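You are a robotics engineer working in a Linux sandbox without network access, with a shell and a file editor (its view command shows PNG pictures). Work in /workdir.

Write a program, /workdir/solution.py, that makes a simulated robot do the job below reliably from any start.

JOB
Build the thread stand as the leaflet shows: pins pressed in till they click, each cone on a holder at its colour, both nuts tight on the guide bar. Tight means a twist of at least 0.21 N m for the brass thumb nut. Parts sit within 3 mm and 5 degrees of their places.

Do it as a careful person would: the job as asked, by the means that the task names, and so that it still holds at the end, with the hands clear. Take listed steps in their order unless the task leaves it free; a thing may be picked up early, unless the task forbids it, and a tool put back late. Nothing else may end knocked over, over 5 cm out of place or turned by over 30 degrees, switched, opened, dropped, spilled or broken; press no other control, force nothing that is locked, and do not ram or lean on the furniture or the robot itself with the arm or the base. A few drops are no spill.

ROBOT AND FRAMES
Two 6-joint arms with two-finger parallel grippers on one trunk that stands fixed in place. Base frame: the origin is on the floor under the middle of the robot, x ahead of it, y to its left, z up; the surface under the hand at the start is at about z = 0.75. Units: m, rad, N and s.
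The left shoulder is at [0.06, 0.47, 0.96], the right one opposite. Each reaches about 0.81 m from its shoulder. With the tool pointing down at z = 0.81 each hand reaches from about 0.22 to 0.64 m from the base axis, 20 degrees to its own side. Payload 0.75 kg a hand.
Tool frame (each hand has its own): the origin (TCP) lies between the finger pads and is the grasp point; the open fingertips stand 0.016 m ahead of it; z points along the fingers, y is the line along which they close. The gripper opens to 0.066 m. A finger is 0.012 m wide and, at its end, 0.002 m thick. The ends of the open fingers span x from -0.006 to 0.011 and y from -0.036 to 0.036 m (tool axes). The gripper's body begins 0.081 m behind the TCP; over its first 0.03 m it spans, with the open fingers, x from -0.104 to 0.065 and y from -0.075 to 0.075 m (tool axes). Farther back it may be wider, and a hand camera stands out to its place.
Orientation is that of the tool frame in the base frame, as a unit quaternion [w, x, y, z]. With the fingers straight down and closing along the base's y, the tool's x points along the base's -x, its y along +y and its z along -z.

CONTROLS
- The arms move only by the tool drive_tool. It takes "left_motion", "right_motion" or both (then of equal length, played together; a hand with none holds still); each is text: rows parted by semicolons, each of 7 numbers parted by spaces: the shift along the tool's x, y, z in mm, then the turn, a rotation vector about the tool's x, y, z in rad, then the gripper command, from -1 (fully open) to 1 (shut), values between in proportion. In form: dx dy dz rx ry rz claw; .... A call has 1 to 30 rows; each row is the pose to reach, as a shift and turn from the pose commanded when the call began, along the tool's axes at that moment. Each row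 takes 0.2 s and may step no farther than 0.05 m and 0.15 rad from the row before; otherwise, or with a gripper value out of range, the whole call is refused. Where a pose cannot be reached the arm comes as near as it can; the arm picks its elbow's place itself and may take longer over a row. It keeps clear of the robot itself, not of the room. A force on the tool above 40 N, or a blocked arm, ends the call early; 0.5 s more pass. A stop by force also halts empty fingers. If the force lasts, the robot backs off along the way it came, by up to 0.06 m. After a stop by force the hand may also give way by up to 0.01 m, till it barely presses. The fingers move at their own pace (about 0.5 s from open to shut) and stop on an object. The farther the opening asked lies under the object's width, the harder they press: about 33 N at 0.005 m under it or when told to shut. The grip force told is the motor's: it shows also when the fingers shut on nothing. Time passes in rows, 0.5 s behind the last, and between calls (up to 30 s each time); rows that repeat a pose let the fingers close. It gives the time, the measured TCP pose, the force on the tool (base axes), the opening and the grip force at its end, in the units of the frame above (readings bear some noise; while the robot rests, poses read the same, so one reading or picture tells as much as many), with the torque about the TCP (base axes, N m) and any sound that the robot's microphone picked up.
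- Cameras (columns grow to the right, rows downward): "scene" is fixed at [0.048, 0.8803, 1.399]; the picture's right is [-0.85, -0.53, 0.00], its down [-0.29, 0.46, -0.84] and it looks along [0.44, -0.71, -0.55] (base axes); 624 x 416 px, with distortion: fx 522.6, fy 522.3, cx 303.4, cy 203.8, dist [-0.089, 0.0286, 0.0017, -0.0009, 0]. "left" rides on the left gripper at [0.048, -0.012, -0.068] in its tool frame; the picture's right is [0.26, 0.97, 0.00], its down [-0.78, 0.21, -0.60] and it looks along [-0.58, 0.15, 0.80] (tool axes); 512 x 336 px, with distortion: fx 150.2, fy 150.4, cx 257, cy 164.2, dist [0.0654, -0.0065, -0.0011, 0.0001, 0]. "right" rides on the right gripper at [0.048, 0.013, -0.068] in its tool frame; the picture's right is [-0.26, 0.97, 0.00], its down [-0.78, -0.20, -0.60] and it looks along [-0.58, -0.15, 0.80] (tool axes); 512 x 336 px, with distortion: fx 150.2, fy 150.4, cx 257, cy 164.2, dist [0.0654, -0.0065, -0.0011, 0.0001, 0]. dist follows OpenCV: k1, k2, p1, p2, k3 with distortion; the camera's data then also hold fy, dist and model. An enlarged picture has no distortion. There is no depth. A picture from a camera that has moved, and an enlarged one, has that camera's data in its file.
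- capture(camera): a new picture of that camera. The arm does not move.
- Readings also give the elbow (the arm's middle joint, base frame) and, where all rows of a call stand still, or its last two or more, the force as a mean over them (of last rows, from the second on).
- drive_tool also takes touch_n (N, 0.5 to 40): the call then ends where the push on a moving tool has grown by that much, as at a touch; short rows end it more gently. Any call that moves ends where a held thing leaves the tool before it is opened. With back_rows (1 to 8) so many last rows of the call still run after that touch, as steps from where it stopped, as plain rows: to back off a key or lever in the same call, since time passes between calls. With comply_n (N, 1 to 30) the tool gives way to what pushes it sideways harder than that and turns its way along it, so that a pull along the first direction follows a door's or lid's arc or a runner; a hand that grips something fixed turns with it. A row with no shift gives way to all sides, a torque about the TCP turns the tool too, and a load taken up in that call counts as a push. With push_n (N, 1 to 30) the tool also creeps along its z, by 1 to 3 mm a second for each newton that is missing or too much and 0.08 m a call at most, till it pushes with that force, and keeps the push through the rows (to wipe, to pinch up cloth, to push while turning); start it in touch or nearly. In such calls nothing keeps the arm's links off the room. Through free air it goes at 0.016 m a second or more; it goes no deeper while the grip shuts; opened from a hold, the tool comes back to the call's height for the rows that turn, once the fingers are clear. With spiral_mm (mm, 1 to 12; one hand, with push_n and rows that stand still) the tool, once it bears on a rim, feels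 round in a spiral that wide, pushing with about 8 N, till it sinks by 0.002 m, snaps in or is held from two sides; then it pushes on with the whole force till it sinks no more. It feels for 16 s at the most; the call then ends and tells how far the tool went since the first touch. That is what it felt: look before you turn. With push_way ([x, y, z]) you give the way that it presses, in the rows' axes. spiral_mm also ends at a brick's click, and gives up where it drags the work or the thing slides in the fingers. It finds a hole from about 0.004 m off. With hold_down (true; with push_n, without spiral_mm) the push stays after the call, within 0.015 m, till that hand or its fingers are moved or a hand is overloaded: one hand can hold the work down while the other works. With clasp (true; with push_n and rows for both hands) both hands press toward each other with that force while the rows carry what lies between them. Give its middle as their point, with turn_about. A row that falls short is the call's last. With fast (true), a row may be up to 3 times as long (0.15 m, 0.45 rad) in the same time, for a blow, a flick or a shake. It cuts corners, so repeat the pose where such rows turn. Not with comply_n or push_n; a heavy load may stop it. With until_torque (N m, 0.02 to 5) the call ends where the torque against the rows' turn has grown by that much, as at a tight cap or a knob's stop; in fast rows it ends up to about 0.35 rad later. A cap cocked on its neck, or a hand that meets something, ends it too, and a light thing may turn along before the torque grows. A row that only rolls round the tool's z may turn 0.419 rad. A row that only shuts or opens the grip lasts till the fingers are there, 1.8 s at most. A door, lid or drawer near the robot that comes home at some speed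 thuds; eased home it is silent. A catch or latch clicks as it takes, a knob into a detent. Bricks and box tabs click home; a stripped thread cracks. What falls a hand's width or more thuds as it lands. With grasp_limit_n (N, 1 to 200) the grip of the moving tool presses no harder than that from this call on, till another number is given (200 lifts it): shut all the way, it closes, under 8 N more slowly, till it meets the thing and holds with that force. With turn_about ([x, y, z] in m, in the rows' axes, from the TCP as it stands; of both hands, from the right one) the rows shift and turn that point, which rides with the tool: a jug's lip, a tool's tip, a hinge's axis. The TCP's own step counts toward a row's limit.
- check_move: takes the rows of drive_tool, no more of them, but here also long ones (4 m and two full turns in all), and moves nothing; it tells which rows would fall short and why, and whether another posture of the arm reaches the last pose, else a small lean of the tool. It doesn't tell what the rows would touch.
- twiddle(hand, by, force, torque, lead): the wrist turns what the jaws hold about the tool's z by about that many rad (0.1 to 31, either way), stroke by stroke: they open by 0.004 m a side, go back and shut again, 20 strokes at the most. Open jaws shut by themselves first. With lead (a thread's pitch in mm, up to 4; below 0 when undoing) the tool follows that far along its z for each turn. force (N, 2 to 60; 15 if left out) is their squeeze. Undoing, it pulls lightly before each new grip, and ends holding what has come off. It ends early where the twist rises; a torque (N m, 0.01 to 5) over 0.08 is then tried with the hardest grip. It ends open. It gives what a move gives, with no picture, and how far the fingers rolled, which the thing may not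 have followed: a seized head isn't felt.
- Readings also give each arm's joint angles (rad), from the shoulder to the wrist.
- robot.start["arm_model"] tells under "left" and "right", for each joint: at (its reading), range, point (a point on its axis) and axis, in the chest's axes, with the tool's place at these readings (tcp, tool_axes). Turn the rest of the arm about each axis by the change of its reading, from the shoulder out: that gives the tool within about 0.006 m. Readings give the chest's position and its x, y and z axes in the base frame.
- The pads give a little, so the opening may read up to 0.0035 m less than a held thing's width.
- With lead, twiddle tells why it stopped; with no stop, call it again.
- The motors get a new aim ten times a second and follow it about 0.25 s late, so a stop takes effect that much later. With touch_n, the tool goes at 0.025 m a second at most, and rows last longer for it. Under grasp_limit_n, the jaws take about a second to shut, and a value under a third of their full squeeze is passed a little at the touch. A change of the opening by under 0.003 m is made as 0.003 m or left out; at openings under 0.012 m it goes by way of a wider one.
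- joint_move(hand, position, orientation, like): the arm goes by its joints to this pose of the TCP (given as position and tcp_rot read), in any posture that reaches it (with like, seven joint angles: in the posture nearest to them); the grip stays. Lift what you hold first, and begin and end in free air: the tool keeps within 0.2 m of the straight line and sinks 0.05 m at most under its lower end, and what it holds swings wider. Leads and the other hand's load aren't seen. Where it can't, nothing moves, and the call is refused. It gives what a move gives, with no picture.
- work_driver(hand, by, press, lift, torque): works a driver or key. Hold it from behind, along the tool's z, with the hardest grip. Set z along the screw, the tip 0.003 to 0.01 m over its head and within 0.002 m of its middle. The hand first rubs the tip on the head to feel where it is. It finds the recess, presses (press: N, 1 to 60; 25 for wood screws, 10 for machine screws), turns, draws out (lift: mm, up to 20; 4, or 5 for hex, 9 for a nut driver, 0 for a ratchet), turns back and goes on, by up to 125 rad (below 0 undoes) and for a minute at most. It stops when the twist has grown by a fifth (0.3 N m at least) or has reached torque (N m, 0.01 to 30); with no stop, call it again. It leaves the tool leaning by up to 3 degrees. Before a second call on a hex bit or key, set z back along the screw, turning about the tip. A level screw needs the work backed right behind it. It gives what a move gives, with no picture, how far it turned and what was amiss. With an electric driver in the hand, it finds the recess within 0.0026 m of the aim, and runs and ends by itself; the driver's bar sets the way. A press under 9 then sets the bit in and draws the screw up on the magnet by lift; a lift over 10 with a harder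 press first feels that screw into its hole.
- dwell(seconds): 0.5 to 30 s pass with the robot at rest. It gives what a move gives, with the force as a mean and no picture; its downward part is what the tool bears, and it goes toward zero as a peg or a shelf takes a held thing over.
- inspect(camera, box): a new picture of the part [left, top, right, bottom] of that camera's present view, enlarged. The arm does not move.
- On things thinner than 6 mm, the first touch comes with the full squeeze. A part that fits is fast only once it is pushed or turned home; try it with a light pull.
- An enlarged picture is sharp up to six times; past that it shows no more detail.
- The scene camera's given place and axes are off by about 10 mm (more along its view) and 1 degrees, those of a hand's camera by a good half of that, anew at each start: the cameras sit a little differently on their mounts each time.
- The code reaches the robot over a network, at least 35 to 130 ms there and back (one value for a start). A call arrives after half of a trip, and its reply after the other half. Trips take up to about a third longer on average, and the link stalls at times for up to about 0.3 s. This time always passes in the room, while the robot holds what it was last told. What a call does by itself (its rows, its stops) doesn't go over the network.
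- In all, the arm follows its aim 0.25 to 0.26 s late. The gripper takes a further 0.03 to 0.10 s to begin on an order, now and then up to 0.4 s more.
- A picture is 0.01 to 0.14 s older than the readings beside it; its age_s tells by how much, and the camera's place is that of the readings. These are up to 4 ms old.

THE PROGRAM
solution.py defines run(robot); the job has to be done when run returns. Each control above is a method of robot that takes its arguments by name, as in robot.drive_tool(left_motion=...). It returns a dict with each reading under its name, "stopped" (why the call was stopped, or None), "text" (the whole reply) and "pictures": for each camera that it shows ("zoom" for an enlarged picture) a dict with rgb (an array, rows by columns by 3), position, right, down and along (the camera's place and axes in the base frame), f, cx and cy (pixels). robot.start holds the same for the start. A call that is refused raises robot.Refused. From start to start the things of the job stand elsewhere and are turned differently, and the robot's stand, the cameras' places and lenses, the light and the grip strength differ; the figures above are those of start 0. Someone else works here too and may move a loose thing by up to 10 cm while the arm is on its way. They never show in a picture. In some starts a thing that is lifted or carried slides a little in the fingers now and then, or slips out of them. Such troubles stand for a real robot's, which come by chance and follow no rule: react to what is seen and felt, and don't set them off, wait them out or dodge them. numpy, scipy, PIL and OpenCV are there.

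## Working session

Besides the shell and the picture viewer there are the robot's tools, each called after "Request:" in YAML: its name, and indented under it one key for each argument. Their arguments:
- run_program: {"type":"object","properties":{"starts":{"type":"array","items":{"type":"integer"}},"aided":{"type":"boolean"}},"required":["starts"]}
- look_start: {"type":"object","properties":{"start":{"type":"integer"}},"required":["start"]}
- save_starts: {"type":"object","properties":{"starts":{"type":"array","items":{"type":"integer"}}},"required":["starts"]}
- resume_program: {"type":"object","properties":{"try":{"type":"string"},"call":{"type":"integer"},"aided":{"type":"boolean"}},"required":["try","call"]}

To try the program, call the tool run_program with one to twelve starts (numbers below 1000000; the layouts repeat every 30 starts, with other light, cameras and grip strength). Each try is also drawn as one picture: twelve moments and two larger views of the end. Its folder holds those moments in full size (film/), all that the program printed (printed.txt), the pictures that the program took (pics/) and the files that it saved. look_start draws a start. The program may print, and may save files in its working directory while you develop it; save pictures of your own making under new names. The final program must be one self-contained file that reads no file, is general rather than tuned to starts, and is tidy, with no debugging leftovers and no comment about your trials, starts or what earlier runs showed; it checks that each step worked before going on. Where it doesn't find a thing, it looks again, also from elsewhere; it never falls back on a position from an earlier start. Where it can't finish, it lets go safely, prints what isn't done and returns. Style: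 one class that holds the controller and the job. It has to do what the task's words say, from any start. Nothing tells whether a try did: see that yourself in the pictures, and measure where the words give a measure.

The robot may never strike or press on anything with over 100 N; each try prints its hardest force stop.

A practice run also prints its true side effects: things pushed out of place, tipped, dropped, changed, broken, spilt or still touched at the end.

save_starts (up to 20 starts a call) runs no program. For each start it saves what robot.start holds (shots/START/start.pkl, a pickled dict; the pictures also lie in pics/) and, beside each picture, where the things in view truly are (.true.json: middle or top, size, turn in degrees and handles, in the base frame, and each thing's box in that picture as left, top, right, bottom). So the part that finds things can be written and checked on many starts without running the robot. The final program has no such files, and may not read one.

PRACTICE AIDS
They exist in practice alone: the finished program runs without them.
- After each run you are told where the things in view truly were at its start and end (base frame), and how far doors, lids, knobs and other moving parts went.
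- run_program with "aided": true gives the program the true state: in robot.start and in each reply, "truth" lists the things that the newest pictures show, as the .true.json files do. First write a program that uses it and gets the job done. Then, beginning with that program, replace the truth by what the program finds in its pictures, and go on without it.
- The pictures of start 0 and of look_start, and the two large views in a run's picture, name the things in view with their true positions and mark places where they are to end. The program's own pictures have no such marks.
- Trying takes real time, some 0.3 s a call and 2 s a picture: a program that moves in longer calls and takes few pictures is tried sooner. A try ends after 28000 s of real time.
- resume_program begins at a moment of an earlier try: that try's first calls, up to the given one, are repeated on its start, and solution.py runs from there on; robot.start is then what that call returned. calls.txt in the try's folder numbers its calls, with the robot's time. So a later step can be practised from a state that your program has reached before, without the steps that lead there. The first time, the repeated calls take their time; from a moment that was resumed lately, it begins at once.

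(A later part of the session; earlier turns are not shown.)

```bash
cd /workdir && cat src/d0_survey.py
```

```text
    # ---------------------------------------------------------------- finding the base, and calibrating on it

    def set_base(self, place):
        """Takes the base, with all that sits on it, to be at a place."""
        for part in self.parts:
            if part.seat is not None:
                part.pose = place @ inverse(self.base) @ part.pose
        self.base = place

    def sight_base(self, view, moved=False):
        """Looks for the base in a view, and fits the arms' errors to all the views that showed it."""
        yaws = np.radians(np.arange(0, 360, 6))
        if self.base is not None and not moved:
            yaws = heading(self.base) + np.radians(np.arange(-9, 10, 3))
        score, guess = match_flat([view], BASE_PATCHES, TABLE + PLATE[2], yaws)
        balls = self.balls(["base"])
        fit = fit_base(view, guess, guess, (0.006, 0.006, 0.012, 0.05, 0.05, 0.05), (8, 6, 4, 3, 2, 2), balls)
        if score < 1.0 or fit.count < 80 or fit.share < 0.65:
            return False
        if self.base is None or moved or np.linalg.norm((guess - self.stations[-1])[:2, 3]) > 0.06:
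            self.stations.append(guess)
        self.sightings.append((view, fit, len(self.stations) - 1))
        plate = apply(fit.pose, box_edge((0, 0.005, PLATE[2]), (0.1, 0.035), (9, 3))[:, :3])
        plate = plate[unhidden(view, plate, balls)]
        if len(plate) > 18:
            view.arm.white = np.percentile(sample(view.rgb, project(view, plate)), 70, axis=0)
        self.calibrate()
        return True

    def calibrate(self):
        """Fits the joints' offsets, the cameras' mounts and the places where the base has stood."""
        arms = list(self.arms.values())
        spread = np.tile([0.02, 0.02, 0.02, 0.05, 0.05, 0.05, 0.005, 0.005, 0.005, 0.008, 0.008, 0.008], 2)

        def misses(x):
            errors, stations = dict(zip(HANDS, x[:24].reshape(2, 2, 6))), x[24:].reshape(-1, 3)
            found = [x[:24] / spread]
            for view, fit, station in self.sightings:
                camera = self.camera(view.arm, view.angles, *errors[view.arm.hand])
                pixels = project(view, apply(flat_pose(*stations[station]), fit.points), camera)
                found.append(0.3 * ((pixels - fit.pixels) * fit.normals).sum(1))
            return np.concatenate(found)

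        start = [np.r_[arm.offsets, arm.mount] for arm in arms] + [[*at[:2, 3], heading(at)] for at in self.stations]
        fit = least_squares(misses, np.concatenate(start), x_scale=0.001, loss="soft_l1", f_scale=2, max_nfev=12)
        for arm, errors in zip(arms, fit.x[:24].reshape(2, 2, 6)):
            arm.offsets, arm.mount = errors
        self.stations = [flat_pose(*row) for row in fit.x[24:].reshape(-1, 3)]
        self.set_base(self.stations[-1])

    def look_from(self, arm, spot, turn, pitch, z):
        """Brings a camera to where it shows a spot of the table clear of the fingers, from the height z."""
        spot = np.array([*spot[:2], TABLE])
        towards = spot - arm.points[1]
        rot = hand_rotation(np.arctan2(towards[1], towards[0]) + turn * arm.side, pitch)
        sight, eye = rot @ [-0.15, 0, 1], rot @ arm.nominal_mount[:3, 3]
        tool = pose(rot, spot + sight * (z + eye[2] - spot[2]) / sight[2] - eye)
        wrist = apply(tool, (0, 0, -HAND_LENGTH)) - arm.points[1]
        reach, limit = np.linalg.norm(wrist[:2]), np.sqrt(0.56 ** 2 - wrist[2] ** 2)
        tool = shifted(tool, unit(wrist * [1, 1, 0]) * (np.clip(reach, 0.2, limit) - reach))
        tool = shifted(tool, (max(0.26 - tool[0, 3], 0), 0, 0))
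        while self.clearance(arm, tool[None], OPEN, self.balls())[0] < 0.025 and tool[2, 3] < 1.15:
            tool = self.raised(arm, tool, tool[2, 3] + 0.02)
        self.travel(arm, tool)

    def look_at(self, arm, *outlook):
        self.look_from(arm, *outlook)
        return self.view(arm)

    def renewed(self, views):
        """The views with their poses and colours as now calibrated."""
        return [self.view_of(view.arm, view.picture, view.angles, view.gap) for view in views]

    def look_round(self):
        """Looks over the table with each camera from several sides, and calibrates on the base."""
        views, self.fixtures = [], [slab(pose(), (0, -800), (900, 800, 965))]
        outlooks = ((0.6, 0.3, 1.06), (-0.7, 0.5, 1.01), (-0.2, 0.1, 1.01), (1.3, 0.25, 1.01), (0.2, 0.65, 1.03),
                    (-1.2, 0.2, 1.03), (0.9, 0.55, 1.06), (0.0, 0.35, 1.1))
        for arm in self.arms.values():
            self.park(arm)
        for arm in self.arms.values():
            views.append(self.view(arm))
            seen = 0
            for outlook in outlooks:
                if seen < 5:
                    views.append(self.look_at(arm, (0.45, 0) if self.base is None else self.base[:2, 3], *outlook))
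                    seen += self.sight_base(views[-1])
            if seen < 3:
                raise Unfinished(f"the {arm.hand} camera does not show the base")
            for x, y, turn in ((0.33, 0.3, 1.9), (0.5, 0.36, 0.4), (0.32, 0.3, -0.8))[arm.hand == "right":]:
                views.append(self.look_at(arm, (x, y * arm.side), turn, 0.1, 1.04))
        self.fixtures = []
        return self.renewed(views)

    # ---------------------------------------------------------------- finding everything else

    def survey(self):
        """Finds the base, the bare table, the leaflet and all the parts."""
        views = self.look_round()
        cells = level_grid(TABLE)
        cloth = colour_at(views, "cloth", cells)
        self.free = (np.nan_to_num(cloth) > 0.7).sum(0) >= np.maximum(2, 0.35 * np.isfinite(cloth).sum(0))
        self.free = ndimage.binary_opening(self.free, iterations=2)
        from_base = box_distance(apply(inverse(self.base), cells), -PLATE, PLATE)
        self.free |= ndimage.binary_closing(self.free | (from_base < 0.004), iterations=4) & (from_base < 0.04)
        hull = cv2.convexHull(np.argwhere(self.free)[:, ::-1].astype(np.int32))
        self.zone = cv2.fillConvexPoly(np.zeros(self.free.shape, np.uint8), hull, 1) > 0

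        score, leaflet = match_flat(views, LEAFLET_PATCHES, TABLE, np.radians(np.arange(-30, 31, 2)))
        if score > 1.2:
            self.fixtures.append(slab(leaflet @ pose(rotation([0, np.pi / 6, 0])), (0, -215), (60, 215, 300)))
            behind = apply(inverse(leaflet), cells)
            self.zone &= (behind[..., 0] < 0.02) | (np.abs(behind[..., 1]) > 0.22)

        _, board = match_flat(views, BOARD_PATCHES, TABLE + 0.008, np.radians(np.arange(0, 360, 6)))
        score, board = match_flat(views, BOARD_PATCHES, TABLE + 0.008, heading(board) + np.radians(np.arange(-4, 5)))
        if score < 0.8:
            raise Unfinished("the board with the pins is not to be seen")
        self.fixtures += [slab(board, (-155, -23), (153, 137, 8)), slab(board, (-150, 92), (22, 121, 20)),
                          slab(board, (45, 91), (150, 121, 43))]
        for kind, spots in DELIVERED.items():
            for spot in spots:
                self.add_part(kind, "yellow" if kind == "nut" else "grey", board @ pose(place=np.array(spot) / 1000))

        zone = self.zone & (slab_distance(self.slabs(), level_grid(TABLE + 0.007)) > 0)
        by_cones = np.zeros_like(zone)
        for colour in THREADS:
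            found = self.find(views, "cone", colour, zone)
            self.add_part("cone", colour, found[0] if found else None)
            for place in found:
                by_cones |= np.linalg.norm(GRID - place[:2, 3], axis=2) < 0.27
        found = self.find(views, "holder", "grey", zone & by_cones, len(HOLES))
        for place in found + [None] * (len(HOLES) - len(found)):
            self.add_part("holder", "grey", place)
        self.find_lost()

    def add_part(self, kind, colour, place):
        self.parts.append(SimpleNamespace(kind=kind, colour=colour, pose=place, seat=None, done=False, failed_holds=[],
                                          blocked=False, last_pose=None, last_seen=np.array([0.45, 0.35, TABLE])))

    def find(self, views, kind, colour, zone, count=1):
        """The poses of up to count parts of a kind and colour that the views show in a zone."""
        shape, tried, fits = SHAPES[kind], [], []
        known = [middle_of(part.kind, part.pose) for part in self.parts if part.pose is not None]
        for score, place in search_part(views, kind, colour, zone, self.levels()):
            middle = middle_of(kind, place)
            sure = [middle_of(kind, other) for _, share, other in fits if share > 0.8]
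            if len(tried) == 4 + 4 * count or len(sure) == count:
                break
            if any(np.linalg.norm(middle - other) < 0.03 and axis @ place[:3, 2] > 0.75 for other, axis in tried):
                continue
            if any(np.linalg.norm(middle - other) < 0.025 for other in known + sure):
                continue
            tried.append((middle, place[:3, 2]))
            near = [view for view in views if unhidden(view, apply(place, BALLS[kind][:, :3]), ()).all()]
            near = sorted(near, key=lambda view: np.linalg.norm(view.pose[:3, 3] - middle))[:3]
            for tilt in (0.02, 0.12)[int(abs(place[2, 2]) < 0.9):]:
                fit = fit_shape(near, shape, place, pose(place=middle), (0.006, 0.006, 0.004, tilt, tilt, tilt))
                share = fit.share
                if 0.5 < share < 0.8:
                    share = np.mean([fit_shape([view], shape, fit.pose, pose(place=middle), [0.0015] * 3 + [0.01] * 3).share
                                     for view in near])
                if share > (0.6 if kind == "cone" else 0.72):
                    fits.append((share + 0.3 * score - 0.5 * tilt, share, settled(kind, fit.pose)))
                if share > 0.8:
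                    break
        found = []
        for _, _, place in sorted(fits, key=lambda fit: -fit[0]):
            if all(np.linalg.norm(middle_of(kind, place) - other) > 0.025 for other in known):
                found.append(place)
                known.append(middle_of(kind, place))
        return found[:count]

    def find_rod(self, views, kind, zone):
        """The pose of a pin, mast or bar that the views show in a zone, or None."""
        balls, length, tried, fits = self.balls(), RODS[kind][0], [], []

        def unclaimed(middle):
            return (np.linalg.norm(balls[:, :3] - middle, axis=1) > balls[:, 3] + 0.003).all()

        for middle, axis in search_rod(views, kind, zone, self.levels()):
            fresh = all(np.linalg.norm(middle - other) > 0.15 * length or abs(axis @ way) < 0.97 for other, way in tried)
            if fresh and len(tried) < 10 and unclaimed(middle):
                tried.append((middle, axis))
                spread = (0.004, 0.004, 0.09 * length, 0.004 / length, 0.008 / length, 0.15 if axis[2] > 0.9 else 0.05)
                fits += [fit_shape(views, SHAPES[kind], place, pose(along_axis(axis), middle), spread, balls)
                         for place in rod_poses(kind, middle, axis)]
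        fits = [fit for fit in fits if fit.share > 0.62 and unclaimed(middle_of(kind, fit.pose))]
        return settled(kind, max(fits, key=lambda fit: fit.share).pose) if fits else None

    def lose(self, part, near=None):
        """Notes that a part has to be looked for, from where it was or near some other spot."""
        part.last_pose, part.last_seen = part.pose, middle_of(part.kind, part.pose) if near is None else near
        part.pose, part.seat, part.done = None, None, False

    def find_in_place(self, views, part):
        """Looks whether a lost part is on a seat near to where it was last seen, or still in its rack."""
        kind, taken = KINDS[part.kind], [other.seat for other in self.parts if other.kind == part.kind]
        places = [(seat, shifted(self.seat_stop(part.kind, seat).pose, UP * rise))
                  for seat in range(len(SEATS[part.kind])) if seat not in taken for rise in np.arange(0.002, kind.depth, 0.012)]
        if part.kind in RODS:
            places.append((None, part.last_pose))
        for seat, place in places:
            if np.linalg.norm((middle_of(part.kind, place) - part.last_seen)[:2]) < 0.04:
                fit = fit_shape(views, SHAPES[part.kind], place, place, (0.002, 0.002, 0.005, 0.02, 0.02, 0.02), self.balls())
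                if fit.share > max(kind.sure, 0.58):
                    part.pose, part.seat = fit.pose, seat
                    part.done = seat is not None and part.kind not in ("pin", "nut") and self.is_home(part)
                    return

    def search_round(self, part, spot):
        """Looks for a lost part round a spot, from four sides."""
        arm, views = self.arms[HANDS[int(spot[1] < 0)]], []
        length = RODS[part.kind][0] if part.kind in RODS else SHAPES[part.kind].height
        rim = ring_edge((*spot, TABLE + 0.02), 0.115 + 0.3 * length, 12)[:, :3]
        self.grip(arm, OPEN)
        for turn, pitch in ((1.2, 0.3), (0.3, 0.55), (-0.3, 0.05), (-1.2, 0.3)):
            self.look_from(arm, spot, turn, pitch, 1.02)
            views.append(self.zoom(arm, rim))
        zone = self.zone & (np.linalg.norm(GRID - spot, axis=2) < 0.135)
        if part.last_pose is not None:
            self.find_in_place(views, part)
        if part.pose is None and part.kind in RODS:
            part.pose = self.find_rod(views, part.kind, zone & ndimage.binary_erosion(self.zone, iterations=8))
        elif part.pose is None:
            part.pose = next(iter(self.find(views, part.kind, part.colour, zone)), None)

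    def find_lost(self):
        """Looks for each part whose place is not known, first round where it was, then ever farther off."""
        for part in self.parts:
            unseen, spot = self.zone & (GRID[..., 0] < 0.68), part.last_seen[:2]
            for _ in range(16):
                if part.pose is None and unseen.any():
                    self.search_round(part, spot)
                    unseen &= np.linalg.norm(GRID - spot, axis=2) > 0.12
                    gain = ndimage.uniform_filter(unseen.astype(float), 45)
                    gain *= np.exp(-np.linalg.norm(GRID - part.last_seen[:2], axis=2) / 0.2)
                    spot = GRID.reshape(-1, 2)[(gain * unseen).argmax()]
            if part.pose is None:
                raise Unfinished(f"a {part.kind} is not to be found")

    def review(self, view):
        """Makes sure that the loose holders and cones that a view should show are still there."""
        for part in self.parts:
            if part.kind in ("holder", "cone") and part.seat is None and part.pose is not None and not self.is_held(part):
                spine = apply(part.pose, UP * SHAPES[part.kind].height * np.linspace(0.15, 0.75, 5)[:, None])
                if unhidden(view, spine, self.balls([part])).all() and np.linalg.norm(spine[2] - view.pose[:3, 3]) < 0.4:
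                    if colour_at([view], "cloth", spine).mean() > 0.7:
                        self.lose(part)
                        raise Setback(f"a {part.kind} has been moved")
```

```bash
cd /workdir && cat src/d_handle.py
```

```text
    # ---------------------------------------------------------------- close looks

    def close_view(self, arm, part, guess, margin, span=(0, 1)):
        """A picture of the span of a part's height, as large as it can be."""
        shape = SHAPES[part.kind]
        edge, _ = usable_edges(self.lens(arm), shape, guess, self.balls([part]))
        level = apply(inverse(guess), edge[:, :3])[:, 2] / shape.height
        points = edge[(level > span[0] - 0.01) & (level < span[1] + 0.01), :3]
        return self.zoom(arm, points, margin) if len(points) > 8 else self.view(arm)

    def locate(self, arm, part, spread):
        """Measures where a part lies that is believed to be within about spread of its known pose."""
        view, middle = self.close_view(arm, part, part.pose, 0.004 + 2 * spread), middle_of(part.kind, part.pose)
        fallen = tilt_of(part.pose) > 0.5
        loose = fallen or part.kind in ("holder", "cone")
        frame, sink = pose(place=middle), min(spread, 0.004 if loose else 0.002)
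        tries = [(part.pose, (spread, spread, sink, tilt, tilt, tilt + 0.01)) for tilt in (0.01, 0.1)[:1 + loose]]
        if part.kind == "pin" and part.seat is not None:
            frame, tries = self.base @ pose(place=HOLES[part.seat]), [(part.pose, (0.001, 0.001, 0.002, 0.04, 0.04, 0))]
        elif part.kind in ("pin", "mast") and fallen:
            tries.append((rod_poses(part.kind, middle, part.pose[:3, 2])[1], tries[-1][1]))
        fits = [fit_shape([view], SHAPES[part.kind], guess, frame, six, self.balls([part])) for guess, six in tries]
        fit = max(fits, key=lambda fit: fit.share + 0.05 * (fit is fits[0]))
        if fit.share < KINDS[part.kind].sure:
            self.lose(part)
            raise Setback(f"a {part.kind} is not where it was")
        part.pose = fit.pose

    def look_in_hand(self, arm, views=None):
        """Measures how the held part lies between the fingers, and returns its pose."""
        part, tool = arm.held, self.tool(arm)
        guess, play, best = tool @ arm.in_hand, KINDS[part.kind].play, None
        views = views or [self.close_view(arm, part, guess, 0.008, (0, 0.6 if part.kind == "mast" else 1))]
        frame = tool @ pose(rotation([0, np.arctan2(arm.in_hand[0, 2], arm.in_hand[2, 2]), 0]))
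        for slide, turn in ((0.0015, 1), (0.006, 4)):
            across, along = (0.0015, 0) if part.kind == "mast" else (slide, slide)
            spread = (across, 0.0007, along, play, turn * max(1.5 * play, 0.03), play)
            fit = fit_shape(views, HELD_SHAPES[part.kind], guess, frame, spread, self.balls())
            if best is None or fit.share > best.share + 0.06:
                best = fit
            if best.share > 0.75:
                break
        if best.share > 0.45:
            arm.in_hand = inverse(tool) @ best.pose
        return tool @ arm.in_hand

    def screens(self, arm):
        """The balls that hide things from a hand's camera."""
        if arm.held is None:
            return self.balls()
        return np.vstack([self.balls(), moved_balls(self.tool(arm) @ arm.in_hand, BALLS[arm.held.kind])])

    def see_base(self, arm, near):
        """Takes the base to be where this camera sees it now, and returns the view."""
        view = self.view(arm)
        for doubt in (1, 2.5):
            fit = fit_base(view, flattened(self.base), pose(place=near),
                           doubt * np.array([0.003, 0.003, 0.002, 0.012, 0.012, 0.02]),
                           (10 * doubt, 6 * doubt, 4, 2, 2), self.screens(arm))
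            if fit.count > 8 and fit.share > 0.5:
                self.set_base(fit.pose)
                return view
            if fit.tried < 20:
                return view
        self.base_lost = True
        raise Setback("the base is not where it was")

    def see_foot(self, arm, mouth):
        """Measures the held part's foot and the base round a mouth in one close picture."""
        spot, foot = apply(self.base, mouth), self.tool(arm) @ arm.in_hand
        view = self.zoom(arm, np.array([spot, *apply(foot, [(0, 0, 0), (0, 0, 0.04)])]), 0.018)
        self.look_in_hand(arm, [self.view(arm), view] if arm.held.kind == "mast" else [view])
        fit = fit_base(view, self.base, pose(place=spot), (0.001, 0.001, 0, 0, 0, 0.005), (8, 4, 3), self.screens(arm))
        if fit.count > 5:
            self.set_base(fit.pose)
        return view

    def see_stud(self, arm, tip):
        """Where a stud's tip truly is, in the base's frame."""
        guess = self.base @ pose(place=tip)
        view = self.zoom(arm, apply(guess, [(0, 0, 0), (0, 0, -0.012)]), 0.014)
        held = moved_balls(self.tool(arm) @ arm.in_hand, BALLS["nut"])
        fit = fit_shape([view], SHAPES["stud"], guess, guess, (0.002, 0.002, 0.0003, 0.003, 0.003, 0), held)
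        return apply(inverse(self.base), fit.pose[:3, 3]) if fit.share > 0.5 else tip

    # ---------------------------------------------------------------- taking and letting go

    def settle(self, arm, target, within=0.001, tries=2):
        """Moves to a pose, and again if it is not there, then aiming a little past it."""
        for again in range(tries):
            off = (self.tool(arm) - target)[:3, 3]
            if np.linalg.norm(off * [1, 1, 0.6]) > within:
                self.move(arm, shifted(target, -0.4 * bool(again) * np.clip(off, -0.004, 0.004)), step=0.015)

    def hover(self, arm, target, z):
        """A pose at the height z from which the camera sees what is to be taken at target."""
        back = 0.6 * (z - target[2, 3]) * target[:3, 2] * [1, 1, 0] / target[2, 2]
        return self.raised(arm, shifted(target, back), z)

    def take(self, part, leg):
        """Grasps a part as planned for a leg of its way, and lifts it free."""
        arm, grasp = leg.arm, leg.grasp
        kind, planned, balls = KINDS[part.kind], part.pose, moved_balls(part.pose, BALLS[part.kind])
        low = max((balls[:, 2] + balls[:, 3]).max() + 0.035, (planned @ grasp)[2, 3] + 0.05)
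        arm.opening = kind.opening
        self.travel(arm, self.hover(arm, planned @ grasp, max(low, SAFE_HEIGHT + 0.018)))
        self.review(self.view(arm) if part.seat is None else self.see_base(arm, planned[:3, 3]))
        self.locate(arm, part, 0.005)
        if low < SAFE_HEIGHT:
            self.move(arm, self.hover(arm, part.pose @ grasp, low))
            self.locate(arm, part, 0.002)
        if np.abs(to_twist(inverse(planned) @ part.pose) / [1, 1, 1, 12, 12, 12]).max() > 0.016:
            part.pose = settled(part.kind, part.pose)
            raise Setback(f"a {part.kind} lies otherwise than it seemed")
        target = part.pose @ grasp
        goal = shifted(target, UP * max(0.001 - tips_height(target, kind.opening), 0))
        part.failed_holds.append(target)
        self.move(arm, self.hover(arm, goal, (low + goal[2, 3]) / 2), goal, step=0.014)
        self.settle(arm, goal)
        before = self.tool(arm)
        self.grip(arm, 0)
        if not self.grips(arm, part.kind):
            raise Setback(f"the fingers have missed a {part.kind}")
        arm.in_hand = shifted(inverse(leg.square), apply(inverse(before), target[:3, 3]) * [1, 0, 1])
        self.lift(arm, part)
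        part.failed_holds.pop()
        self.look_in_hand(arm)

    def lift(self, arm, part):
        """Draws a gripped part up and free; out of a seat, along the seat's axis."""
        start, rise = self.tool(arm), KINDS[part.kind].rise
        if part.seat is not None:
            held, seat = start @ arm.in_hand, self.seat_stop(part.kind, part.seat).pose
            start = self.holding(arm, flat_pose(*seat[:2, 3], heading(held), held[2, 3]))
            rise = KINDS[part.kind].depth + 0.014
        with suppress(Setback):
            self.move(arm, start, shifted(start, UP * rise), step=0.012)
        if not self.grips(arm, part.kind) or (self.tool(arm) - start)[2, 3] < rise - 0.01:
            self.lose(part)
            raise Setback(f"a {part.kind} does not come up with the fingers")
        arm.held, part.seat = part, None

    def holding(self, arm, place, above=0.0):
        """The tool's pose that puts the held part at a place, or so far above it."""
        return shifted(place, UP * above) @ inverse(arm.in_hand)

    def let_go(self, arm, opening, rise):
        """Eases off, opens the fingers and draws them up."""
        self.move(arm, self.tool(arm))
        if arm.held is not None:
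            arm.held.pose, arm.held = self.tool(arm) @ arm.in_hand, None
        self.grip(arm, opening)
        self.move(arm, self.hover(arm, self.tool(arm), self.tool(arm)[2, 3] + rise), step=0.02)

    def set_down(self, arm, place):
        """Puts the held part on the table."""
        part = arm.held
        self.travel(arm, self.holding(arm, place, 0.03))
        self.look_in_hand(arm)
        self.move(arm, self.holding(arm, place, 0.005), self.holding(arm, place, -0.002), step=0.008)
        self.let_go(arm, KINDS[part.kind].opening, 0.06)
        part.pose = settled(part.kind, shifted(place, (part.pose - place)[:3, 3] * [1, 1, 0]))
        self.locate(arm, part, 0.003)
        part.pose = settled(part.kind, part.pose)

    def dislodge(self, part):
        """Rakes a part that cannot be grasped where it lies towards more room, with the tips of the shut fingers."""
        balls, middle = moved_balls(part.pose, BALLS[part.kind]), middle_of(part.kind, part.pose)
        ways = ring_edge((0, 0, 0), 1, 16)[:, :3]
        room = least_room(self.table_room([part]), 0.04 * ways, balls, balls[:, 3])
        way = ways[(np.minimum(room, 0.05) + 0.1 * ways @ ((0.4, 0, 0) - middle)).argmax()]
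        in_line = np.abs((balls[:, :3] - middle) @ np.cross(UP, way)) < balls[:, 3]
        behind = ((middle - balls[:, :3]) @ way + balls[:, 3])[in_line].max() - 0.0025
        yaws = np.arctan2(way[1], way[0]) + np.radians([-110, -90, -70, 70, 90, 110])
        arm, rot = self.upright_hand(part, middle - behind * way + UP * 0.03, 0, (0, 15, -15, 30), yaws)

        def tips_at(ahead, above):
            tips = middle_of(part.kind, part.pose) + (ahead - behind) * way + UP * above
            return pose(rot, tips - 0.016 * rot[:, 2])

        arm.opening = KINDS[part.kind].opening
        self.travel(arm, tips_at(0, 0.07))
        self.locate(arm, part, 0.004)
        self.grip(arm, 0)
        self.move(arm, tips_at(0, 0.03))
        self.settle(arm, tips_at(0, 0.016))
        self.move(arm, tips_at(0, 0.003), tips_at(0.008, 0), tips_at(0.04, 0), step=0.004)
        self.move(arm, tips_at(0.034, 0), tips_at(0.034, 0.07))
        self.lose(part, middle + 0.04 * way)

    # ---------------------------------------------------------------- starting parts into their seats

    def peck(self, arm, target, depth):
        """Lifts the tool a little, brings it over target and lowers it lightly. Returns how far it sank."""
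        here, heights = self.tool(arm), np.arange(0.005, -depth - 1e-4, -0.001)
        path = [shifted(here, UP * (target[2, 3] + 0.004 - here[2, 3]))] + [shifted(target, UP * z) for z in heights]
        self.follow(arm, path, pushes=np.r_[np.zeros(len(path) - 2), 1, 2])
        return target[2, 3] - self.tool(arm)[2, 3]

    def feel_down(self, arm, depth):
        """Lowers the tool a little at a time until it bears on something."""
        start, before = self.tool(arm), 0
        for z in np.arange(0.004, depth, 0.004):
            self.follow(arm, [shifted(start, -UP * (z - 0.002)), shifted(start, -UP * z)])
            sunk = (start - self.tool(arm))[2, 3]
            if z - sunk > 0.003 and sunk - before < 0.002 and (self.force(arm)[2] > 7 or z - sunk > 0.009):
                return
            before = sunk
        raise Setback(f"the {arm.held.kind} meets nothing where it should")

    def enter_pin(self, arm, seat):
        """Pecks at a hole with the held pin, seeing each time by how much it has missed."""
        mouth = shifted(seat, UP * KINDS["pin"].depth)
        self.travel(arm, self.holding(arm, self.base @ mouth, 0.024))
        self.see_base(arm, apply(self.base, mouth[:3, 3]))
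        self.see_foot(arm, mouth[:3, 3])
        self.move(arm, self.holding(arm, self.base @ mouth, 0.007))
        self.see_foot(arm, mouth[:3, 3])
        lead = np.zeros(3)
        for attempt in range(14):
            scatter = 0.0003 * SPIRAL[max(attempt - 3, 0)]
            self.peck(arm, shifted(self.holding(arm, self.base @ mouth), lead + scatter), 0.003)
            eye = self.see_foot(arm, mouth[:3, 3]).pose[:3, 3]
            foot, spot = apply(self.tool(arm), arm.in_hand[:3, 3]), apply(self.base, mouth[:3, 3])
            if self.clicked or (foot[2] < spot[2] - 0.0014 and np.linalg.norm((foot - spot)[:2]) < 0.0025):
                return
            lead -= 0.5 * (eye + (foot - eye) * (spot[2] - eye[2]) / (foot[2] - eye[2]) - spot - scatter)
        raise Setback("a pin does not find its hole")

    def enter_over(self, arm, seat):
        """Starts the held holder or cone over a pin, or the held nut over a stud."""
        kind = arm.held.kind
        tip = shifted(seat, UP * KINDS[kind].depth)
        self.travel(arm, self.holding(arm, self.base @ tip, 0.034 if kind == "nut" else 0.014))
        self.see_base(arm, apply(self.base, tip[:3, 3]))
        self.look_in_hand(arm)
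        if kind == "nut":
            tip[:3, 3] = self.see_stud(arm, tip[:3, 3])
        self.move(arm, self.holding(arm, self.base @ tip, 0.006), step=0.015)
        for attempt in range(14):
            self.peck(arm, shifted(self.holding(arm, self.base @ tip), 0.0009 * SPIRAL[attempt]), 0.006)
            if (self.look_in_hand(arm) - self.base @ tip)[2, 3] < -0.003:
                return
        raise Setback(f"a {kind} does not go on")

    def enter_mast(self, arm, seat):
        """Dips one corner of the held mast into a socket, draws it to the walls, and rights the mast."""
        mouth = seat[:3, 3] + UP * KINDS["mast"].depth
        towards = np.sign(apply(inverse(self.base @ pose(place=mouth)), arm.points[1])) * [1, 1, 0]

        def leaning(degrees, short, z):
            rot = rotation(np.cross(UP, towards) * np.radians(degrees))
            foot = mouth + towards * (0.0073 - short / 1000) + UP * z / 1000 - rot @ (towards * 0.007)
            return self.holding(arm, self.base @ pose(rot @ seat[:3, :3], foot))

        def sunk(degrees):
            return leaning(degrees, 0, 0)[2, 3] - self.tool(arm)[2, 3]

        self.travel(arm, leaning(0, 7, 36))
        self.see_base(arm, apply(self.base, mouth))
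        for _ in range(4):
            self.see_foot(arm, mouth)
            self.move(arm, leaning(0, 7, 30))
            self.feel_down(arm, 0.06)
            arm.in_hand = arm.in_hand @ pose(place=UP * (leaning(0, 7, 0) - self.tool(arm))[2, 3])
            self.move(arm, leaning(0, 7, 8), leaning(7, 10, 8))
            self.see_foot(arm, mouth)
            self.move(arm, leaning(7, 10, 6))
            self.follow(arm, [leaning(7, 2.5 + 2 * z, z) for z in (3.5, 3, 2.5, 2)])
            self.see_foot(arm, mouth)
            self.follow(arm, [leaning(7, max(2.5 + 2 * z, -2.4), z) for z in (*np.arange(1, -2.6, -0.5), -3.5, -4.5, -5.5, -6)])
            self.see_foot(arm, mouth)
            if sunk(7) > 0.0012:
                self.follow(arm, [leaning(7 * (1 - t), 2 * t - 1.7, -6 - 6 * t) for t in np.linspace(0.1, 1, 10)])
                if sunk(0) > 0.007:
                    return
            self.move(arm, shifted(self.tool(arm), UP * 0.02), leaning(0, 7, 36))
        raise Setback("a mast does not go into its socket")

    def enter_bar(self, arm, seat):
        """Pecks with the held bar until one of its holes is on a stud, and swings it about that one to the other.

        The bar pivots between the pads, so the tool sinks by half a stud's length with each end that goes on.
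        """
        length = KINDS["bar"].depth
        self.travel(arm, self.holding(arm, self.base @ seat, length + 0.02))
        self.look_in_hand(arm)
        in_hand = arm.in_hand

        def ends_on(ends, known):
            along = unit(ends[1] - ends[0])
            level = self.base @ pose(np.c_[along, np.cross(UP, along), UP] @ seat[:3, :3], ends.mean(0)) @ inverse(in_hand)
            if self.peck(arm, shifted(level, -UP * known * length / 2), 0.006) > 0.003:
                self.feel_down(arm, length + 0.012)
            return round(2 * (level - self.tool(arm))[2, 3] / length - 0.1)

        tips = SEATS["nut"] + UP * KINDS["nut"].depth
        for offset in 0.0013 * SPIRAL:
            ends = tips + offset * [[1, 1, 0], [1, -1, 0]]
            count = ends_on(ends, 0)
            if count > 0:
                break
        if count == 1:
            lying = inverse(self.base) @ self.look_in_hand(arm) @ pose(seat[:3, :3].T)
            high, arm.in_hand = int(lying[2, 0] > 0), in_hand
            for across in (0, 2, -2, 4, -4, 1, -1, 3, -3, 5.5, -5.5, 7, -7):
                if count < 2:
                    ends[high, 1] = tips[high, 1] + across / 1000
                    count = ends_on(ends, 1)
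        if count < 2:
            raise Setback("the bar does not go on the studs")

    # ---------------------------------------------------------------- bringing parts home

    def lower(self, arm, seat):
        """Slides the held part down to its seat."""
        if arm.held.kind == "cone":
            self.move(arm, self.holding(arm, self.base @ seat, 0.012), step=0.012)
            self.see_base(arm, apply(self.base, seat[:3, 3]))
            self.look_in_hand(arm)
            self.settle(arm, self.holding(arm, self.base @ seat, 0.004), 0.0008, 3)
        for beyond in (0.003, 0.008):
            self.move(arm, self.holding(arm, self.base @ seat, -beyond), step=0.008)
            if (self.tool(arm) - self.holding(arm, self.base @ seat))[2, 3] < 0.001 + beyond / 2:
                return
        raise Setback(f"a {arm.held.kind} sticks above its seat")

    def press(self, arm, target, hardest, floor):
        """Pushes down ever harder, circling over target, till it clicks or the tool is down to floor above target."""
        lead, push, ramp = np.zeros(3), 4, int(hardest / 4)
        with suppress(Setback):
            for step in range(2 * ramp + 2):
                off = (self.tool(arm) - target)[:3, 3]
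                if self.clicked or off[2] < floor:
                    break
                lead -= 0.6 * (off * [1, 1, 0] - 0.0006 * SPIRAL[max(step - ramp, 0)])
                push += np.clip(1.2 * (hardest - self.force(arm)[2]), -4, 5)
                self.follow(arm, [shifted(target, lead + UP * off[2])] * 2, pushes=[push] * 2)

    def upright_hand(self, part, spot, gap, leans, yaws=np.arange(24) * np.pi / 12):
        """The arm and the turn of its hand that best bring the fingers down on a spot of a part."""
        turns = list(product(yaws, np.radians(leans)))
        tools, costs = np.array([pose(hand_rotation(*turn), spot) for turn in turns]), []
        for arm in self.arms.values():
            change = [np.linalg.norm(rotvec(inverse(self.tool(arm)) @ tool)) for tool in tools]
            costs.append(self.tool_costs(arm, tools, gap, self.balls([part]), 0.035) + 0.3 * np.array(change)
                         + (np.array(turns)[:, 1] / 0.2) ** 2 + arm.parked)
        hand, turn = np.unravel_index(np.argmin(costs), np.shape(costs))
        if np.isinf(costs[hand][turn]):
            raise Unfinished(f"a {part.kind} is out of reach")
        return self.arms[HANDS[hand]], tools[turn, :3, :3]

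    def press_pin(self, part):
        """Presses a pin home with the tips of the shut fingers."""
        height = UP * SHAPES["pin"].height
        arm, rot = self.upright_hand(part, apply(part.pose, height) + UP * 0.016, 0, (0, 10, 20, 30))
        tip = rot @ [np.clip(-20 * rot[2, 0], -1, 1) * 0.005, 0, 0.016]
        arm.opening = KINDS["pin"].opening
        self.travel(arm, pose(rot, apply(part.pose, height) - tip + UP * 0.022))
        self.see_base(arm, part.pose[:3, 3])
        self.locate(arm, part, 0.003)
        self.grip(arm, 0)
        touch, seat = pose(rot, apply(part.pose, height) - tip), self.seat_stop("pin", part.seat).pose
        self.move(arm, shifted(touch, UP * 0.004), step=0.01)
        self.settle(arm, shifted(touch, UP * 0.004), 0.0015)
        self.follow(arm, [shifted(touch, UP * 0.002), touch, touch], pushes=[0, 4, 8])
        self.press(arm, pose(rot, apply(seat, height) - tip), 32, -0.008)
        part.done = self.clicked
        if part.done:
            part.pose = seat
        self.move(arm, self.tool(arm), shifted(touch, UP * 0.03), step=0.015)

    def twist(self, arm):
        """Grips a nut hard and turns it on in small steps, until it is tight or runs free. Returns the twist."""
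        self.grip(arm, 0)
        for step in range(14):
            self.roll(arm, 0.045)
            twist = self.reading[arm.hand + "_moment"][2]
            if twist > TIGHT or (step > 3 and twist < FREE):
                break
        return twist

    def tighten(self, part):
        """Spins a nut down its stud with a light grip, stroke by stroke, and twists it tight."""
        seat, opening = SEATS["nut"][part.seat], 0.038
        arm, rot = self.upright_hand(part, apply(self.base, seat + UP * 0.025), opening, (0,))
        arm.opening, twist, resists = opening, 0, False

        def centre(within):
            self.settle(arm, pose(hand_rotation(tool_angles(self.tool(arm))[0]), part.pose[:3, 3] + UP * 0.021), within, 3)

        self.travel(arm, pose(rot, part.pose[:3, 3] + UP * 0.055))
        self.see_base(arm, part.pose[:3, 3])
        self.locate(arm, part, 0.003)
        for _ in range(20):
            self.roll(arm, -2.7 - self.wound(arm))
            self.locate(arm, part, 0.002)
            above = apply(inverse(self.base), part.pose[:3, 3])[2] - seat[2]
            if twist > TIGHT:
                part.done = above < 0.003
                break
            centre(0.0013)
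            if resists:
                twist = self.twist(arm)
                resists = twist > FREE
            else:
                self.grip(arm, 0, force=7)
                resists = self.roll(arm, 4.9, until_torque=0.06) or above < 0.001
            self.grip(arm, opening)
            centre(0.004)
        self.move(arm, shifted(self.tool(arm), UP * 0.04))
        self.roll(arm, -self.wound(arm))
        if not part.done:
            raise Setback("a nut does not come tight on the bar")
```

```bash
cd /workdir && cat src/c_plan.py src/f_job.py
```

```text
    # ---------------------------------------------------------------- planning

    @staticmethod
    def posture(arm, tools):
        """For poses of the tool: how awkward each is (inf if out of reach), the elbow and the wrist."""
        fingers, closing = tools[:, :3, 2], tools[:, :3, 1]
        shoulder, wrist = arm.points[1], tools[:, :3, 3] - HAND_LENGTH * fingers
        span = np.linalg.norm(wrist - shoulder, axis=1)
        way, across = unit(wrist - shoulder), unit(np.cross(UP, wrist - shoulder))
        along = (UPPER_ARM ** 2 - FOREARM ** 2 + span ** 2) / (2 * span)
        rise = np.sqrt(np.maximum(UPPER_ARM ** 2 - along ** 2, 0))
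        elbow = shoulder + way * along[:, None] + np.cross(way, across) * rise[:, None]
        forearm = unit(wrist - elbow)
        hinge = unit(np.cross(forearm, fingers))
        bend = np.arccos(np.clip((forearm * fingers).sum(1), -1, 1))
        roll = np.arccos(np.clip((hinge * across).sum(1), -1, 1))
        twist = np.arccos(np.clip((hinge * closing).sum(1), -1, 1))
        cost = (np.maximum(span - 0.55, 0) / 0.035) ** 2 + (np.maximum(0.6 - bend, 0) / 0.25) ** 2
        cost += 0.3 * roll ** 2 + 0.08 * twist ** 2 + (np.maximum(0.25 - span, 0) / 0.05) ** 2
        possible = (span < 0.592) & (span > 0.16) & (bend > 0.25) & (bend < 2.08) & (roll < 1.7) & (twist < 2.8)
        return np.where(possible, cost, np.inf), elbow, wrist

    def balls(self, but=()):
        """What stands about, as balls."""
        found = [moved_balls(self.base @ pose(place=socket * [1, 1, 0]), BALLS["socket"])
                 for socket in SOCKETS if self.base is not None and "base" not in but]
        for part in self.parts:
            if not any(part is other for other in but) and part.pose is not None and not self.is_held(part):
                found.append(moved_balls(part.pose, BALLS[part.kind]))
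        return np.vstack([np.zeros((0, 4)), *found])

    def is_held(self, part):
        return any(arm.held is part for arm in self.arms.values())

    def slabs(self):
        blocks = ROBOT_BODY + self.fixtures
        if self.base is not None:
            blocks.append(slab(self.base, -1000 * PLATE[:2], 1000 * PLATE))
        return blocks

    def levels(self):
        """For each cell of the GRID, the height of the table or of what is known to cover it."""
        levels = np.full(GRID.shape[:2], TABLE)
        for block in self.slabs():
            if block.high[2] < 0.05:
                covered = box_distance(apply(inverse(block.place), level_grid(TABLE)), block.low, block.high) < 0
                levels[covered] = np.maximum(levels[covered], block.place[2, 3] + block.high[2])
        return levels

    def clearance(self, arm, tools, gap, balls, load=None):
        """How far arm, gripper and the balls of its load stay from everything, at each pose."""
        boxes, slabs = gripper_boxes(gap), self.slabs()
        _, elbow, wrist = self.posture(arm, tools)
        corners = np.stack([boxes[:, [i, j, k], [0, 1, 2]] for i in (0, 1) for j in (0, 1) for k in (0, 1)], 1)
        corners = np.einsum("nij,mj->nmi", tools[:, :3, :3], corners.reshape(-1, 3)) + tools[:, None, :3, 3]
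        room = slab_distance(slabs, corners).min(1) + 0.004
        near = np.linalg.norm(balls[None, :, :3] - tools[:, None, :3, 3], axis=2).min(0) < 0.3
        if near.any():
            local = np.einsum("nji,nmj->nmi", tools[:, :3, :3], balls[None, near, :3] - tools[:, None, :3, 3])
            for low, high in boxes:
                room = np.minimum(room, (box_distance(local, low, high) - balls[near, 3]).min(1))
        carried = np.stack([np.c_[wrist + (elbow - wrist) * t, np.full(len(tools), 0.04)]
                            for t in np.linspace(0, 1, 8)], 1)
        if load is not None:
            held = np.einsum("nij,mj->nmi", tools[:, :3, :3], load[:, :3]) + tools[:, None, :3, 3]
            carried = np.hstack([carried, np.dstack([held, np.tile(load[:, 3], (len(tools), 1))])])
        room = np.minimum(room, (slab_distance(slabs, carried[..., :3]) - carried[..., 3]).min(1))
        if len(balls):
            apart = cdist(carried[..., :3].reshape(-1, 3), balls[:, :3]) - balls[:, 3]
            room = np.minimum(room, (apart.min(1).reshape(len(tools), -1) - carried[..., 3]).min(1))
        return room

    def raised(self, arm, tool, z):
        """The tool lifted to z, and drawn towards the shoulder as far as its reach demands."""
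        lifted = shifted(tool, UP * max(z - tool[2, 3], 0))
        span = apply(lifted, (0, 0, -HAND_LENGTH)) - arm.points[1]
        limit = max(np.linalg.norm(apply(tool, (0, 0, -HAND_LENGTH)) - arm.points[1]), 0.575)
        spare = np.sqrt(max(limit ** 2 - span[2] ** 2, 0.01)) - np.linalg.norm(span[:2])
        return shifted(lifted, unit(span * [1, 1, 0]) * min(spare, 0))

    @staticmethod
    def sweep(arm, start, goal, step):
        """Poses from start to goal that swing round the shoulder and keep the wrist within its range."""
        ends = []
        for tool in (start, goal):
            wrist = apply(tool, (0, 0, -HAND_LENGTH)) - arm.points[1]
            azimuth, (yaw, pitch, roll) = np.arctan2(wrist[1], wrist[0]), tool_angles(tool)
            ends.append(np.array([azimuth, np.linalg.norm(wrist[:2]), wrist[2], wrap(yaw - azimuth), pitch, roll]))
        turn = abs(ends[1][0] + ends[1][3] - ends[0][0] - ends[0][3]) + np.abs(ends[1] - ends[0])[4:].sum()
        count = int(np.ceil(max(np.linalg.norm(goal[:3, 3] - start[:3, 3]) / step, turn / 0.1, 1)))
        path = []
        for t in eased(count + 1):
            azimuth, radius, height, yaw, pitch, roll = ends[0] + t * (ends[1] - ends[0])
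            rot = Rotation.from_euler("ZYX", [azimuth + yaw, -pitch, roll]).as_matrix() @ DOWN
            wrist = arm.points[1] + [radius * np.cos(azimuth), radius * np.sin(azimuth), height]
            path.append(pose(rot, wrist + HAND_LENGTH * rot[:, 2]))
        return path

    def route(self, arm, goal, step):
        """The lowest way to goal, up, across and down, that is clear of everything."""
        start, part = self.tool(arm), arm.held
        balls = self.balls([part])
        load = None if part is None else moved_balls(arm.in_hand, BALLS[part.kind])
        best, lowest = None, min(start[2, 3], goal[2, 3])
        if np.linalg.norm((goal - start)[:2, 3]) > 0.06:
            lowest = max(lowest, SAFE_HEIGHT + (0.016 if part is None else max(arm.in_hand[2, 3], 0.016)))
        for z in np.arange(lowest, max(lowest + 0.03, 1.16), 0.025):
            high_start, high_goal = self.raised(arm, start, z), self.raised(arm, goal, z)
            across = self.sweep(arm, high_start, high_goal, step)
            path = np.array([start, *self.line(start, high_start, step), *across, *self.line(high_goal, goal, step)])
            checked = np.array([blend(a, b, t) for a, b in zip(path, path[1:]) for t in (0, 0.5)] + [goal])
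            room = self.clearance(arm, checked, self.gap(arm), balls, load)
            from_ends = [np.linalg.norm(checked[:, :2, 3] - end[:2, 3], axis=1) for end in (start, goal)]
            wanted = np.minimum.reduce([room[0] + 0.4 * from_ends[0] - 0.004, room[-1] + 0.4 * from_ends[1] - 0.004,
                                        np.full(len(room), 0.03)])
            lack = max((wanted - room).max(), 0)
            cost = lack + 0.04 * np.isinf(self.posture(arm, path)[0][1:-1]).mean() + 0.04 * (z - lowest)
            if best is None or cost < best[0]:
                best = cost, lack, path
            if lack == 0:
                break
        return best[1:]

    def travel(self, arm, goal, alone=True):
        """Goes to a pose through free air; if alone, with the other arm out of the way."""
        if alone:
            self.park(self.arms[HANDS[arm.hand == "left"]])
        lack, path = self.route(arm, goal, 0.03)
        if lack > 0.028:
            raise Setback(f"the {arm.hand} arm has no clear way to {np.round(goal[:3, 3], 3)}")
        arm.parked = False
        self.follow(arm, path[1:])
        self.note_rest(arm)

    def park(self, arm):
        if not arm.parked:
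            self.travel(arm, pose(hand_rotation(-0.1 * arm.side, 0.3), (0.37, 0.42 * arm.side, 1.08)), alone=False)
            arm.parked = True

    def tool_costs(self, arm, tools, gap, balls, rise):
        """What it costs to bring the tool down by rise to each of these poses."""
        above = tools.copy()
        above[:, 2, 3] += rise
        cost = np.maximum(self.posture(arm, tools)[0], self.posture(arm, above)[0])
        barred = (tools[:, 2, 2] > -0.4) | (np.abs(tools[:, 2, 1]) > 0.45) | (tools[:, 1, 3] * arm.side < -0.29)
        cost += 12 * tools[:, 2, 1] ** 2 + np.where(barred | (tips_height(tools, gap) < -0.0035), np.inf, 0)
        chosen = np.flatnonzero(np.isfinite(cost))
        if len(chosen):
            room = self.clearance(arm, tools[chosen], gap, balls)
            cost[chosen] += (np.maximum(0.018 - room, 0) / 0.009) ** 2 + np.where(room < -0.006, np.inf, 0)
        return cost

    def clear_of_robot(self, arm, tool, gap):
        """Asks the robot whether it would bring the tool this near to its own body."""
        if tool[0, 3] > 0.32:
            return True
        if arm.aim is None:
            self.guess_aim(arm)
        angles, rows = self.motor_angles(arm) + arm.offsets, [np.zeros(6)]
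        way = self.sweep(arm, self.tool(arm), self.raised(arm, tool, 1.0), 0.1)
        for target in (*way[::-3][::-1], shifted(tool, (-0.002, 0, -0.002))):
            angles = self.solve(arm, target, angles)
            if angles is None:
                return False
            row = to_twist(inverse(arm.aim) @ self.chain(arm, angles - arm.offsets)[0])
            other_way = np.r_[row[:3], row[3:] - 2 * np.pi * unit(row[3:])]
            rows.append(min(row, other_way, key=lambda twist: np.linalg.norm(twist[3:] - rows[-1][3:])))
        return "robot's body" not in self.robot.check_move(**self.rows(arm, rows[1:], gap))["text"]

    def grasp_costs(self, part, stop):
        """What it costs to hold a part at a stop, by arm, hold and turn."""
        kind, (grasps, effort), balls = KINDS[part.kind], GRASPS[part.kind], self.balls([part])
        tools, costs = stop.pose @ grasps.reshape(-1, 4, 4), []
        for arm in self.arms.values():
            cost = self.tool_costs(arm, tools, kind.opening, balls, kind.rise if stop.seat is None else kind.depth + 0.02)
            if stop.seat is not None and part.kind in ("pin", "mast"):
                mouth = apply(stop.pose, UP * (kind.depth + 0.003))
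                cost += 4 * in_the_way((tools @ arm.nominal_mount)[:, :3, 3], mouth, self.balls([part, "base"]))
            for tool in part.failed_holds:
                cost += 4 * (np.abs(tools - tool).max((1, 2)) < 0.25)
            costs.append(cost.reshape(grasps.shape[:2]) + effort[:, None] / 2)
        costs = np.array(costs)
        if stop.seat is not None:
            costs[:, len(HOLDS[part.kind]):] = np.inf
        if stop.pose is not part.pose:
            costs[:, :, kind.spins:] = np.inf
        return costs

    def table_room(self, but=()):
        """For each cell of the GRID, how far the bare table reaches round it; below zero where it is not bare."""
        cells, balls = level_grid(TABLE), self.balls(but)
        free = self.free.copy()
        if "base" not in but:
            free &= box_distance(apply(inverse(self.base), cells), -PLATE, PLATE) > 0
        for ball in balls:
            free &= np.linalg.norm(GRID - ball[:2], axis=2) > ball[3]
        free = np.pad(free, 1)
        return (ndimage.distance_transform_edt(free) - ndimage.distance_transform_edt(~free))[1:-1, 1:-1] * CELL

    def seat_stop(self, kind, seat):
        return SimpleNamespace(pose=self.base @ pose(place=SEATS[kind][seat]), seat=seat)

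    def way_stops(self, part, goal):
        """Where a part may be put down on its way, to be taken anew."""
        kind, fallen = part.kind, tilt_of(part.pose) > 0.5
        if kind in ("pin", "mast") and not fallen:
            taken = [goal.seat] + [other.seat for other in self.parts if other.kind == kind]
            return [self.seat_stop(kind, seat) for seat in range(len(SEATS[kind])) if seat not in taken]
        room, stops = self.table_room([part]), []
        spots = np.array(list(product(np.arange(0.25, 0.52, 0.01), np.arange(-0.6, 0.6, 0.01), [0])))
        turns = list(product(TURNS[kind] if fallen else (), np.arange(8) * np.pi / 4))
        if kind != "pin":
            turns += [(0, yaw) for yaw in np.arange(8 if kind == "bar" else 1) * np.pi / 8]
        for tilt, yaw in turns:
            spare = least_room(room, spots, moved_balls(resting(kind, tilt, yaw), BALLS[kind]), BALLS[kind][:, 3])
            for _ in range(3 if tilt or kind == "bar" else 12):
                spot = spots[spare.argmax(), :2]
                if spare.max() > 0.012:
                    stops.append(SimpleNamespace(pose=resting(kind, tilt, yaw, spot), seat=None))
                spare[np.linalg.norm(spots[:, :2] - spot, axis=1) < (0.14 if tilt else 0.07)] = 0
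        return stops

    def plan_leg(self, part, goal):
        """The first leg of the cheapest way of a part to its seat, or None."""
        stops = [SimpleNamespace(pose=part.pose, seat=None), goal]
        costs = [self.grasp_costs(part, stop) for stop in stops]
        grasps, opening, wayside = GRASPS[part.kind][0], KINDS[part.kind].opening, self.way_stops(part, goal)
        for _ in range(80):
            best = np.array(costs).min(3).reshape(len(stops), -1)
            legs = (best[:, None] + best).min(2) + 3
            if legs[0, 1] > 8 and len(stops) == 2 and wayside:
                stops += wayside
                costs += [self.grasp_costs(part, stop) for stop in stops[2:]]
                continue
            onward = np.where(np.arange(len(stops)) == 1, 0, np.inf)
            for _ in range(3):
                onward[2:] = np.minimum(onward, (legs + onward).min(1))[2:]
            to = (legs[0] + onward).argmin()
            if np.isinf(legs[0, to] + onward[to]):
                break
            hand, hold = divmod((best[0] + best[to]).argmin(), len(grasps))
            arm, (take, put) = self.arms[HANDS[hand]], (costs[k][hand, hold].argmin() for k in (0, to))
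            for k, spin in ((0, take), (to, put)):
                if not self.clear_of_robot(arm, stops[k].pose @ grasps[hold, spin], opening):
                    costs[k][hand, hold, spin] = np.inf
                    break
            else:
                square = grasps[hold, 0]
                return SimpleNamespace(cost=legs[0, to] + onward[to], arm=arm, grasp=grasps[hold, take], square=square,
                                       seat=stops[to].seat, pose=stops[to].pose @ grasps[hold, put] @ inverse(square))
        return None

    # ---------------------------------------------------------------- the job

    def recover(self):
        """After a setback: notes what the fingers have lost, and lifts the hands clear."""
        for arm in self.arms.values():
            if arm.held is not None and not self.grips(arm, arm.held.kind):
                self.lose(arm.held, self.tool(arm)[:3, 3])
                arm.held = None
            if arm.parked:
                continue
            if arm.held is None:
                self.grip(arm, min(self.gap(arm) + 0.02, OPEN))
            with suppress(Setback):
                self.move(arm, self.raised(arm, self.tool(arm), min(self.tool(arm)[2, 3] + 0.08, 1.06)), step=0.015)

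    def put_away(self, arm):
        """Puts what a hand holds down on a bare spot of the table."""
        room = np.minimum(self.table_room(), 0.06) - 0.05 * np.linalg.norm(GRID - (0.4, 0.25 * arm.side), axis=2)
        place = flat_pose(*GRID.reshape(-1, 2)[room.argmax()], heading(self.tool(arm) @ arm.in_hand))
        self.set_down(arm, place)

    def mount(self, arm, seat, index, final):
        """Puts the held part into a seat, to stay there if final."""
        part = arm.held
        enter = {"pin": self.enter_pin, "mast": self.enter_mast, "bar": self.enter_bar}.get(part.kind, self.enter_over)
        enter(arm, seat)
        if part.kind == "pin":
            home = self.holding(arm, self.base @ seat)
            self.press(arm, home, *((12, 0) if final else (6, 0.006)))
            if not self.clicked and (self.tool(arm) - home)[2, 3] > 0.008:
                raise Setback("a pin does not go into its hole")
        elif part.kind != "nut":
            self.lower(arm, seat)
        self.let_go(arm, KINDS[part.kind].opening, 0.042 if part.kind != "mast" else 0.095)
        part.seat, part.done = index, part.kind == "pin" and self.clicked
        if part.kind in ("pin", "nut"):
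            part.pose = self.base @ shifted(seat, UP * (0 if part.done else 0.005))
        else:
            part.pose = self.base @ seat
            self.see_base(arm, part.pose[:3, 3])
            self.locate(arm, part, 0.002)
            part.done = self.is_home(part) and final

    def is_home(self, part):
        """Whether a part, as it was last seen, sits in its seat."""
        off = inverse(self.seat_stop(part.kind, part.seat).pose) @ part.pose
        aside = 0.0025 if part.kind == "cone" else 0.0045
        return np.linalg.norm(off[:2, 3]) < aside and off[2, 3] < 0.004 and tilt_of(off) < 0.06

    def next_part(self, kind, index):
        """The part that is easiest to bring to a seat."""
        parts = [part for part in self.parts if part.kind == kind and not part.done
                 and (kind != "cone" or part.colour == THREADS[index])]
        put = self.grasp_costs(parts[0], self.seat_stop(kind, index)).min(2)

        def ease(part):
            take = self.grasp_costs(part, SimpleNamespace(pose=part.pose, seat=None)).min(2)
            return part.seat != index, part.seat is None, min((take + put).min(), 20 + take.min())

        return min(parts, key=ease)

    def come_at(self, part):
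        """Deals with a part that no hold reaches: looks at it anew, and if that does not help, moves it."""
        if part.seat is not None or (part.kind in ("pin", "mast") and tilt_of(part.pose) < 0.5):
            part.blocked = False
        if part.blocked:
            self.dislodge(part)
        else:
            self.lose(part)
        part.blocked = not part.blocked

    def advance(self, kind, index):
        """Does the next thing towards filling a seat."""
        part, self.clicked = self.next_part(kind, index), False
        if kind == "pin" and part.seat == index:
            return self.press_pin(part)
        if kind == "nut" and part.seat == index:
            return self.tighten(part)
        leg = self.plan_leg(part, self.seat_stop(kind, index))
        if leg is None:
            return self.come_at(part)
        seat = inverse(self.base) @ leg.pose
        if kind == "bar" and leg.seat is not None:
            # Once it is in the hand, the bar hides the base from the camera.
            self.travel(leg.arm, shifted(leg.pose @ leg.square, UP * 0.04))
            self.see_base(leg.arm, leg.pose[:3, 3])
        self.take(part, leg)
        for tries_left in (2, 1, 0):
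            try:
                if leg.seat is None:
                    return self.set_down(leg.arm, leg.pose)
                return self.mount(leg.arm, seat, leg.seat, leg.seat == index)
            except Setback:
                self.recover()
                if leg.arm.held is None:
                    return
                if self.base_lost or not tries_left:
                    return self.put_away(leg.arm)

    def fill(self, kind, index):
        """Fills one seat, putting right what goes wrong on the way."""
        steps = 0
        while not any(part.done and part.kind == kind and part.seat == index for part in self.parts):
            steps += 1
            if steps > 14:
                raise Unfinished(f"a {kind} could not be fitted")
            try:
                if self.base_lost:
                    self.find_base()
                self.find_lost()
                self.advance(kind, index)
            except Setback:
                self.recover()

    def build(self):
        self.survey()
        self.place_base()
        for kind, seats in SEATS.items():
            side = 1 if kind in ("holder", "cone") else -1
            for index in np.argsort(side * apply(self.base, seats)[:, 1]):
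                self.fill(kind, index)
        for arm in self.arms.values():
            self.park(arm)
```

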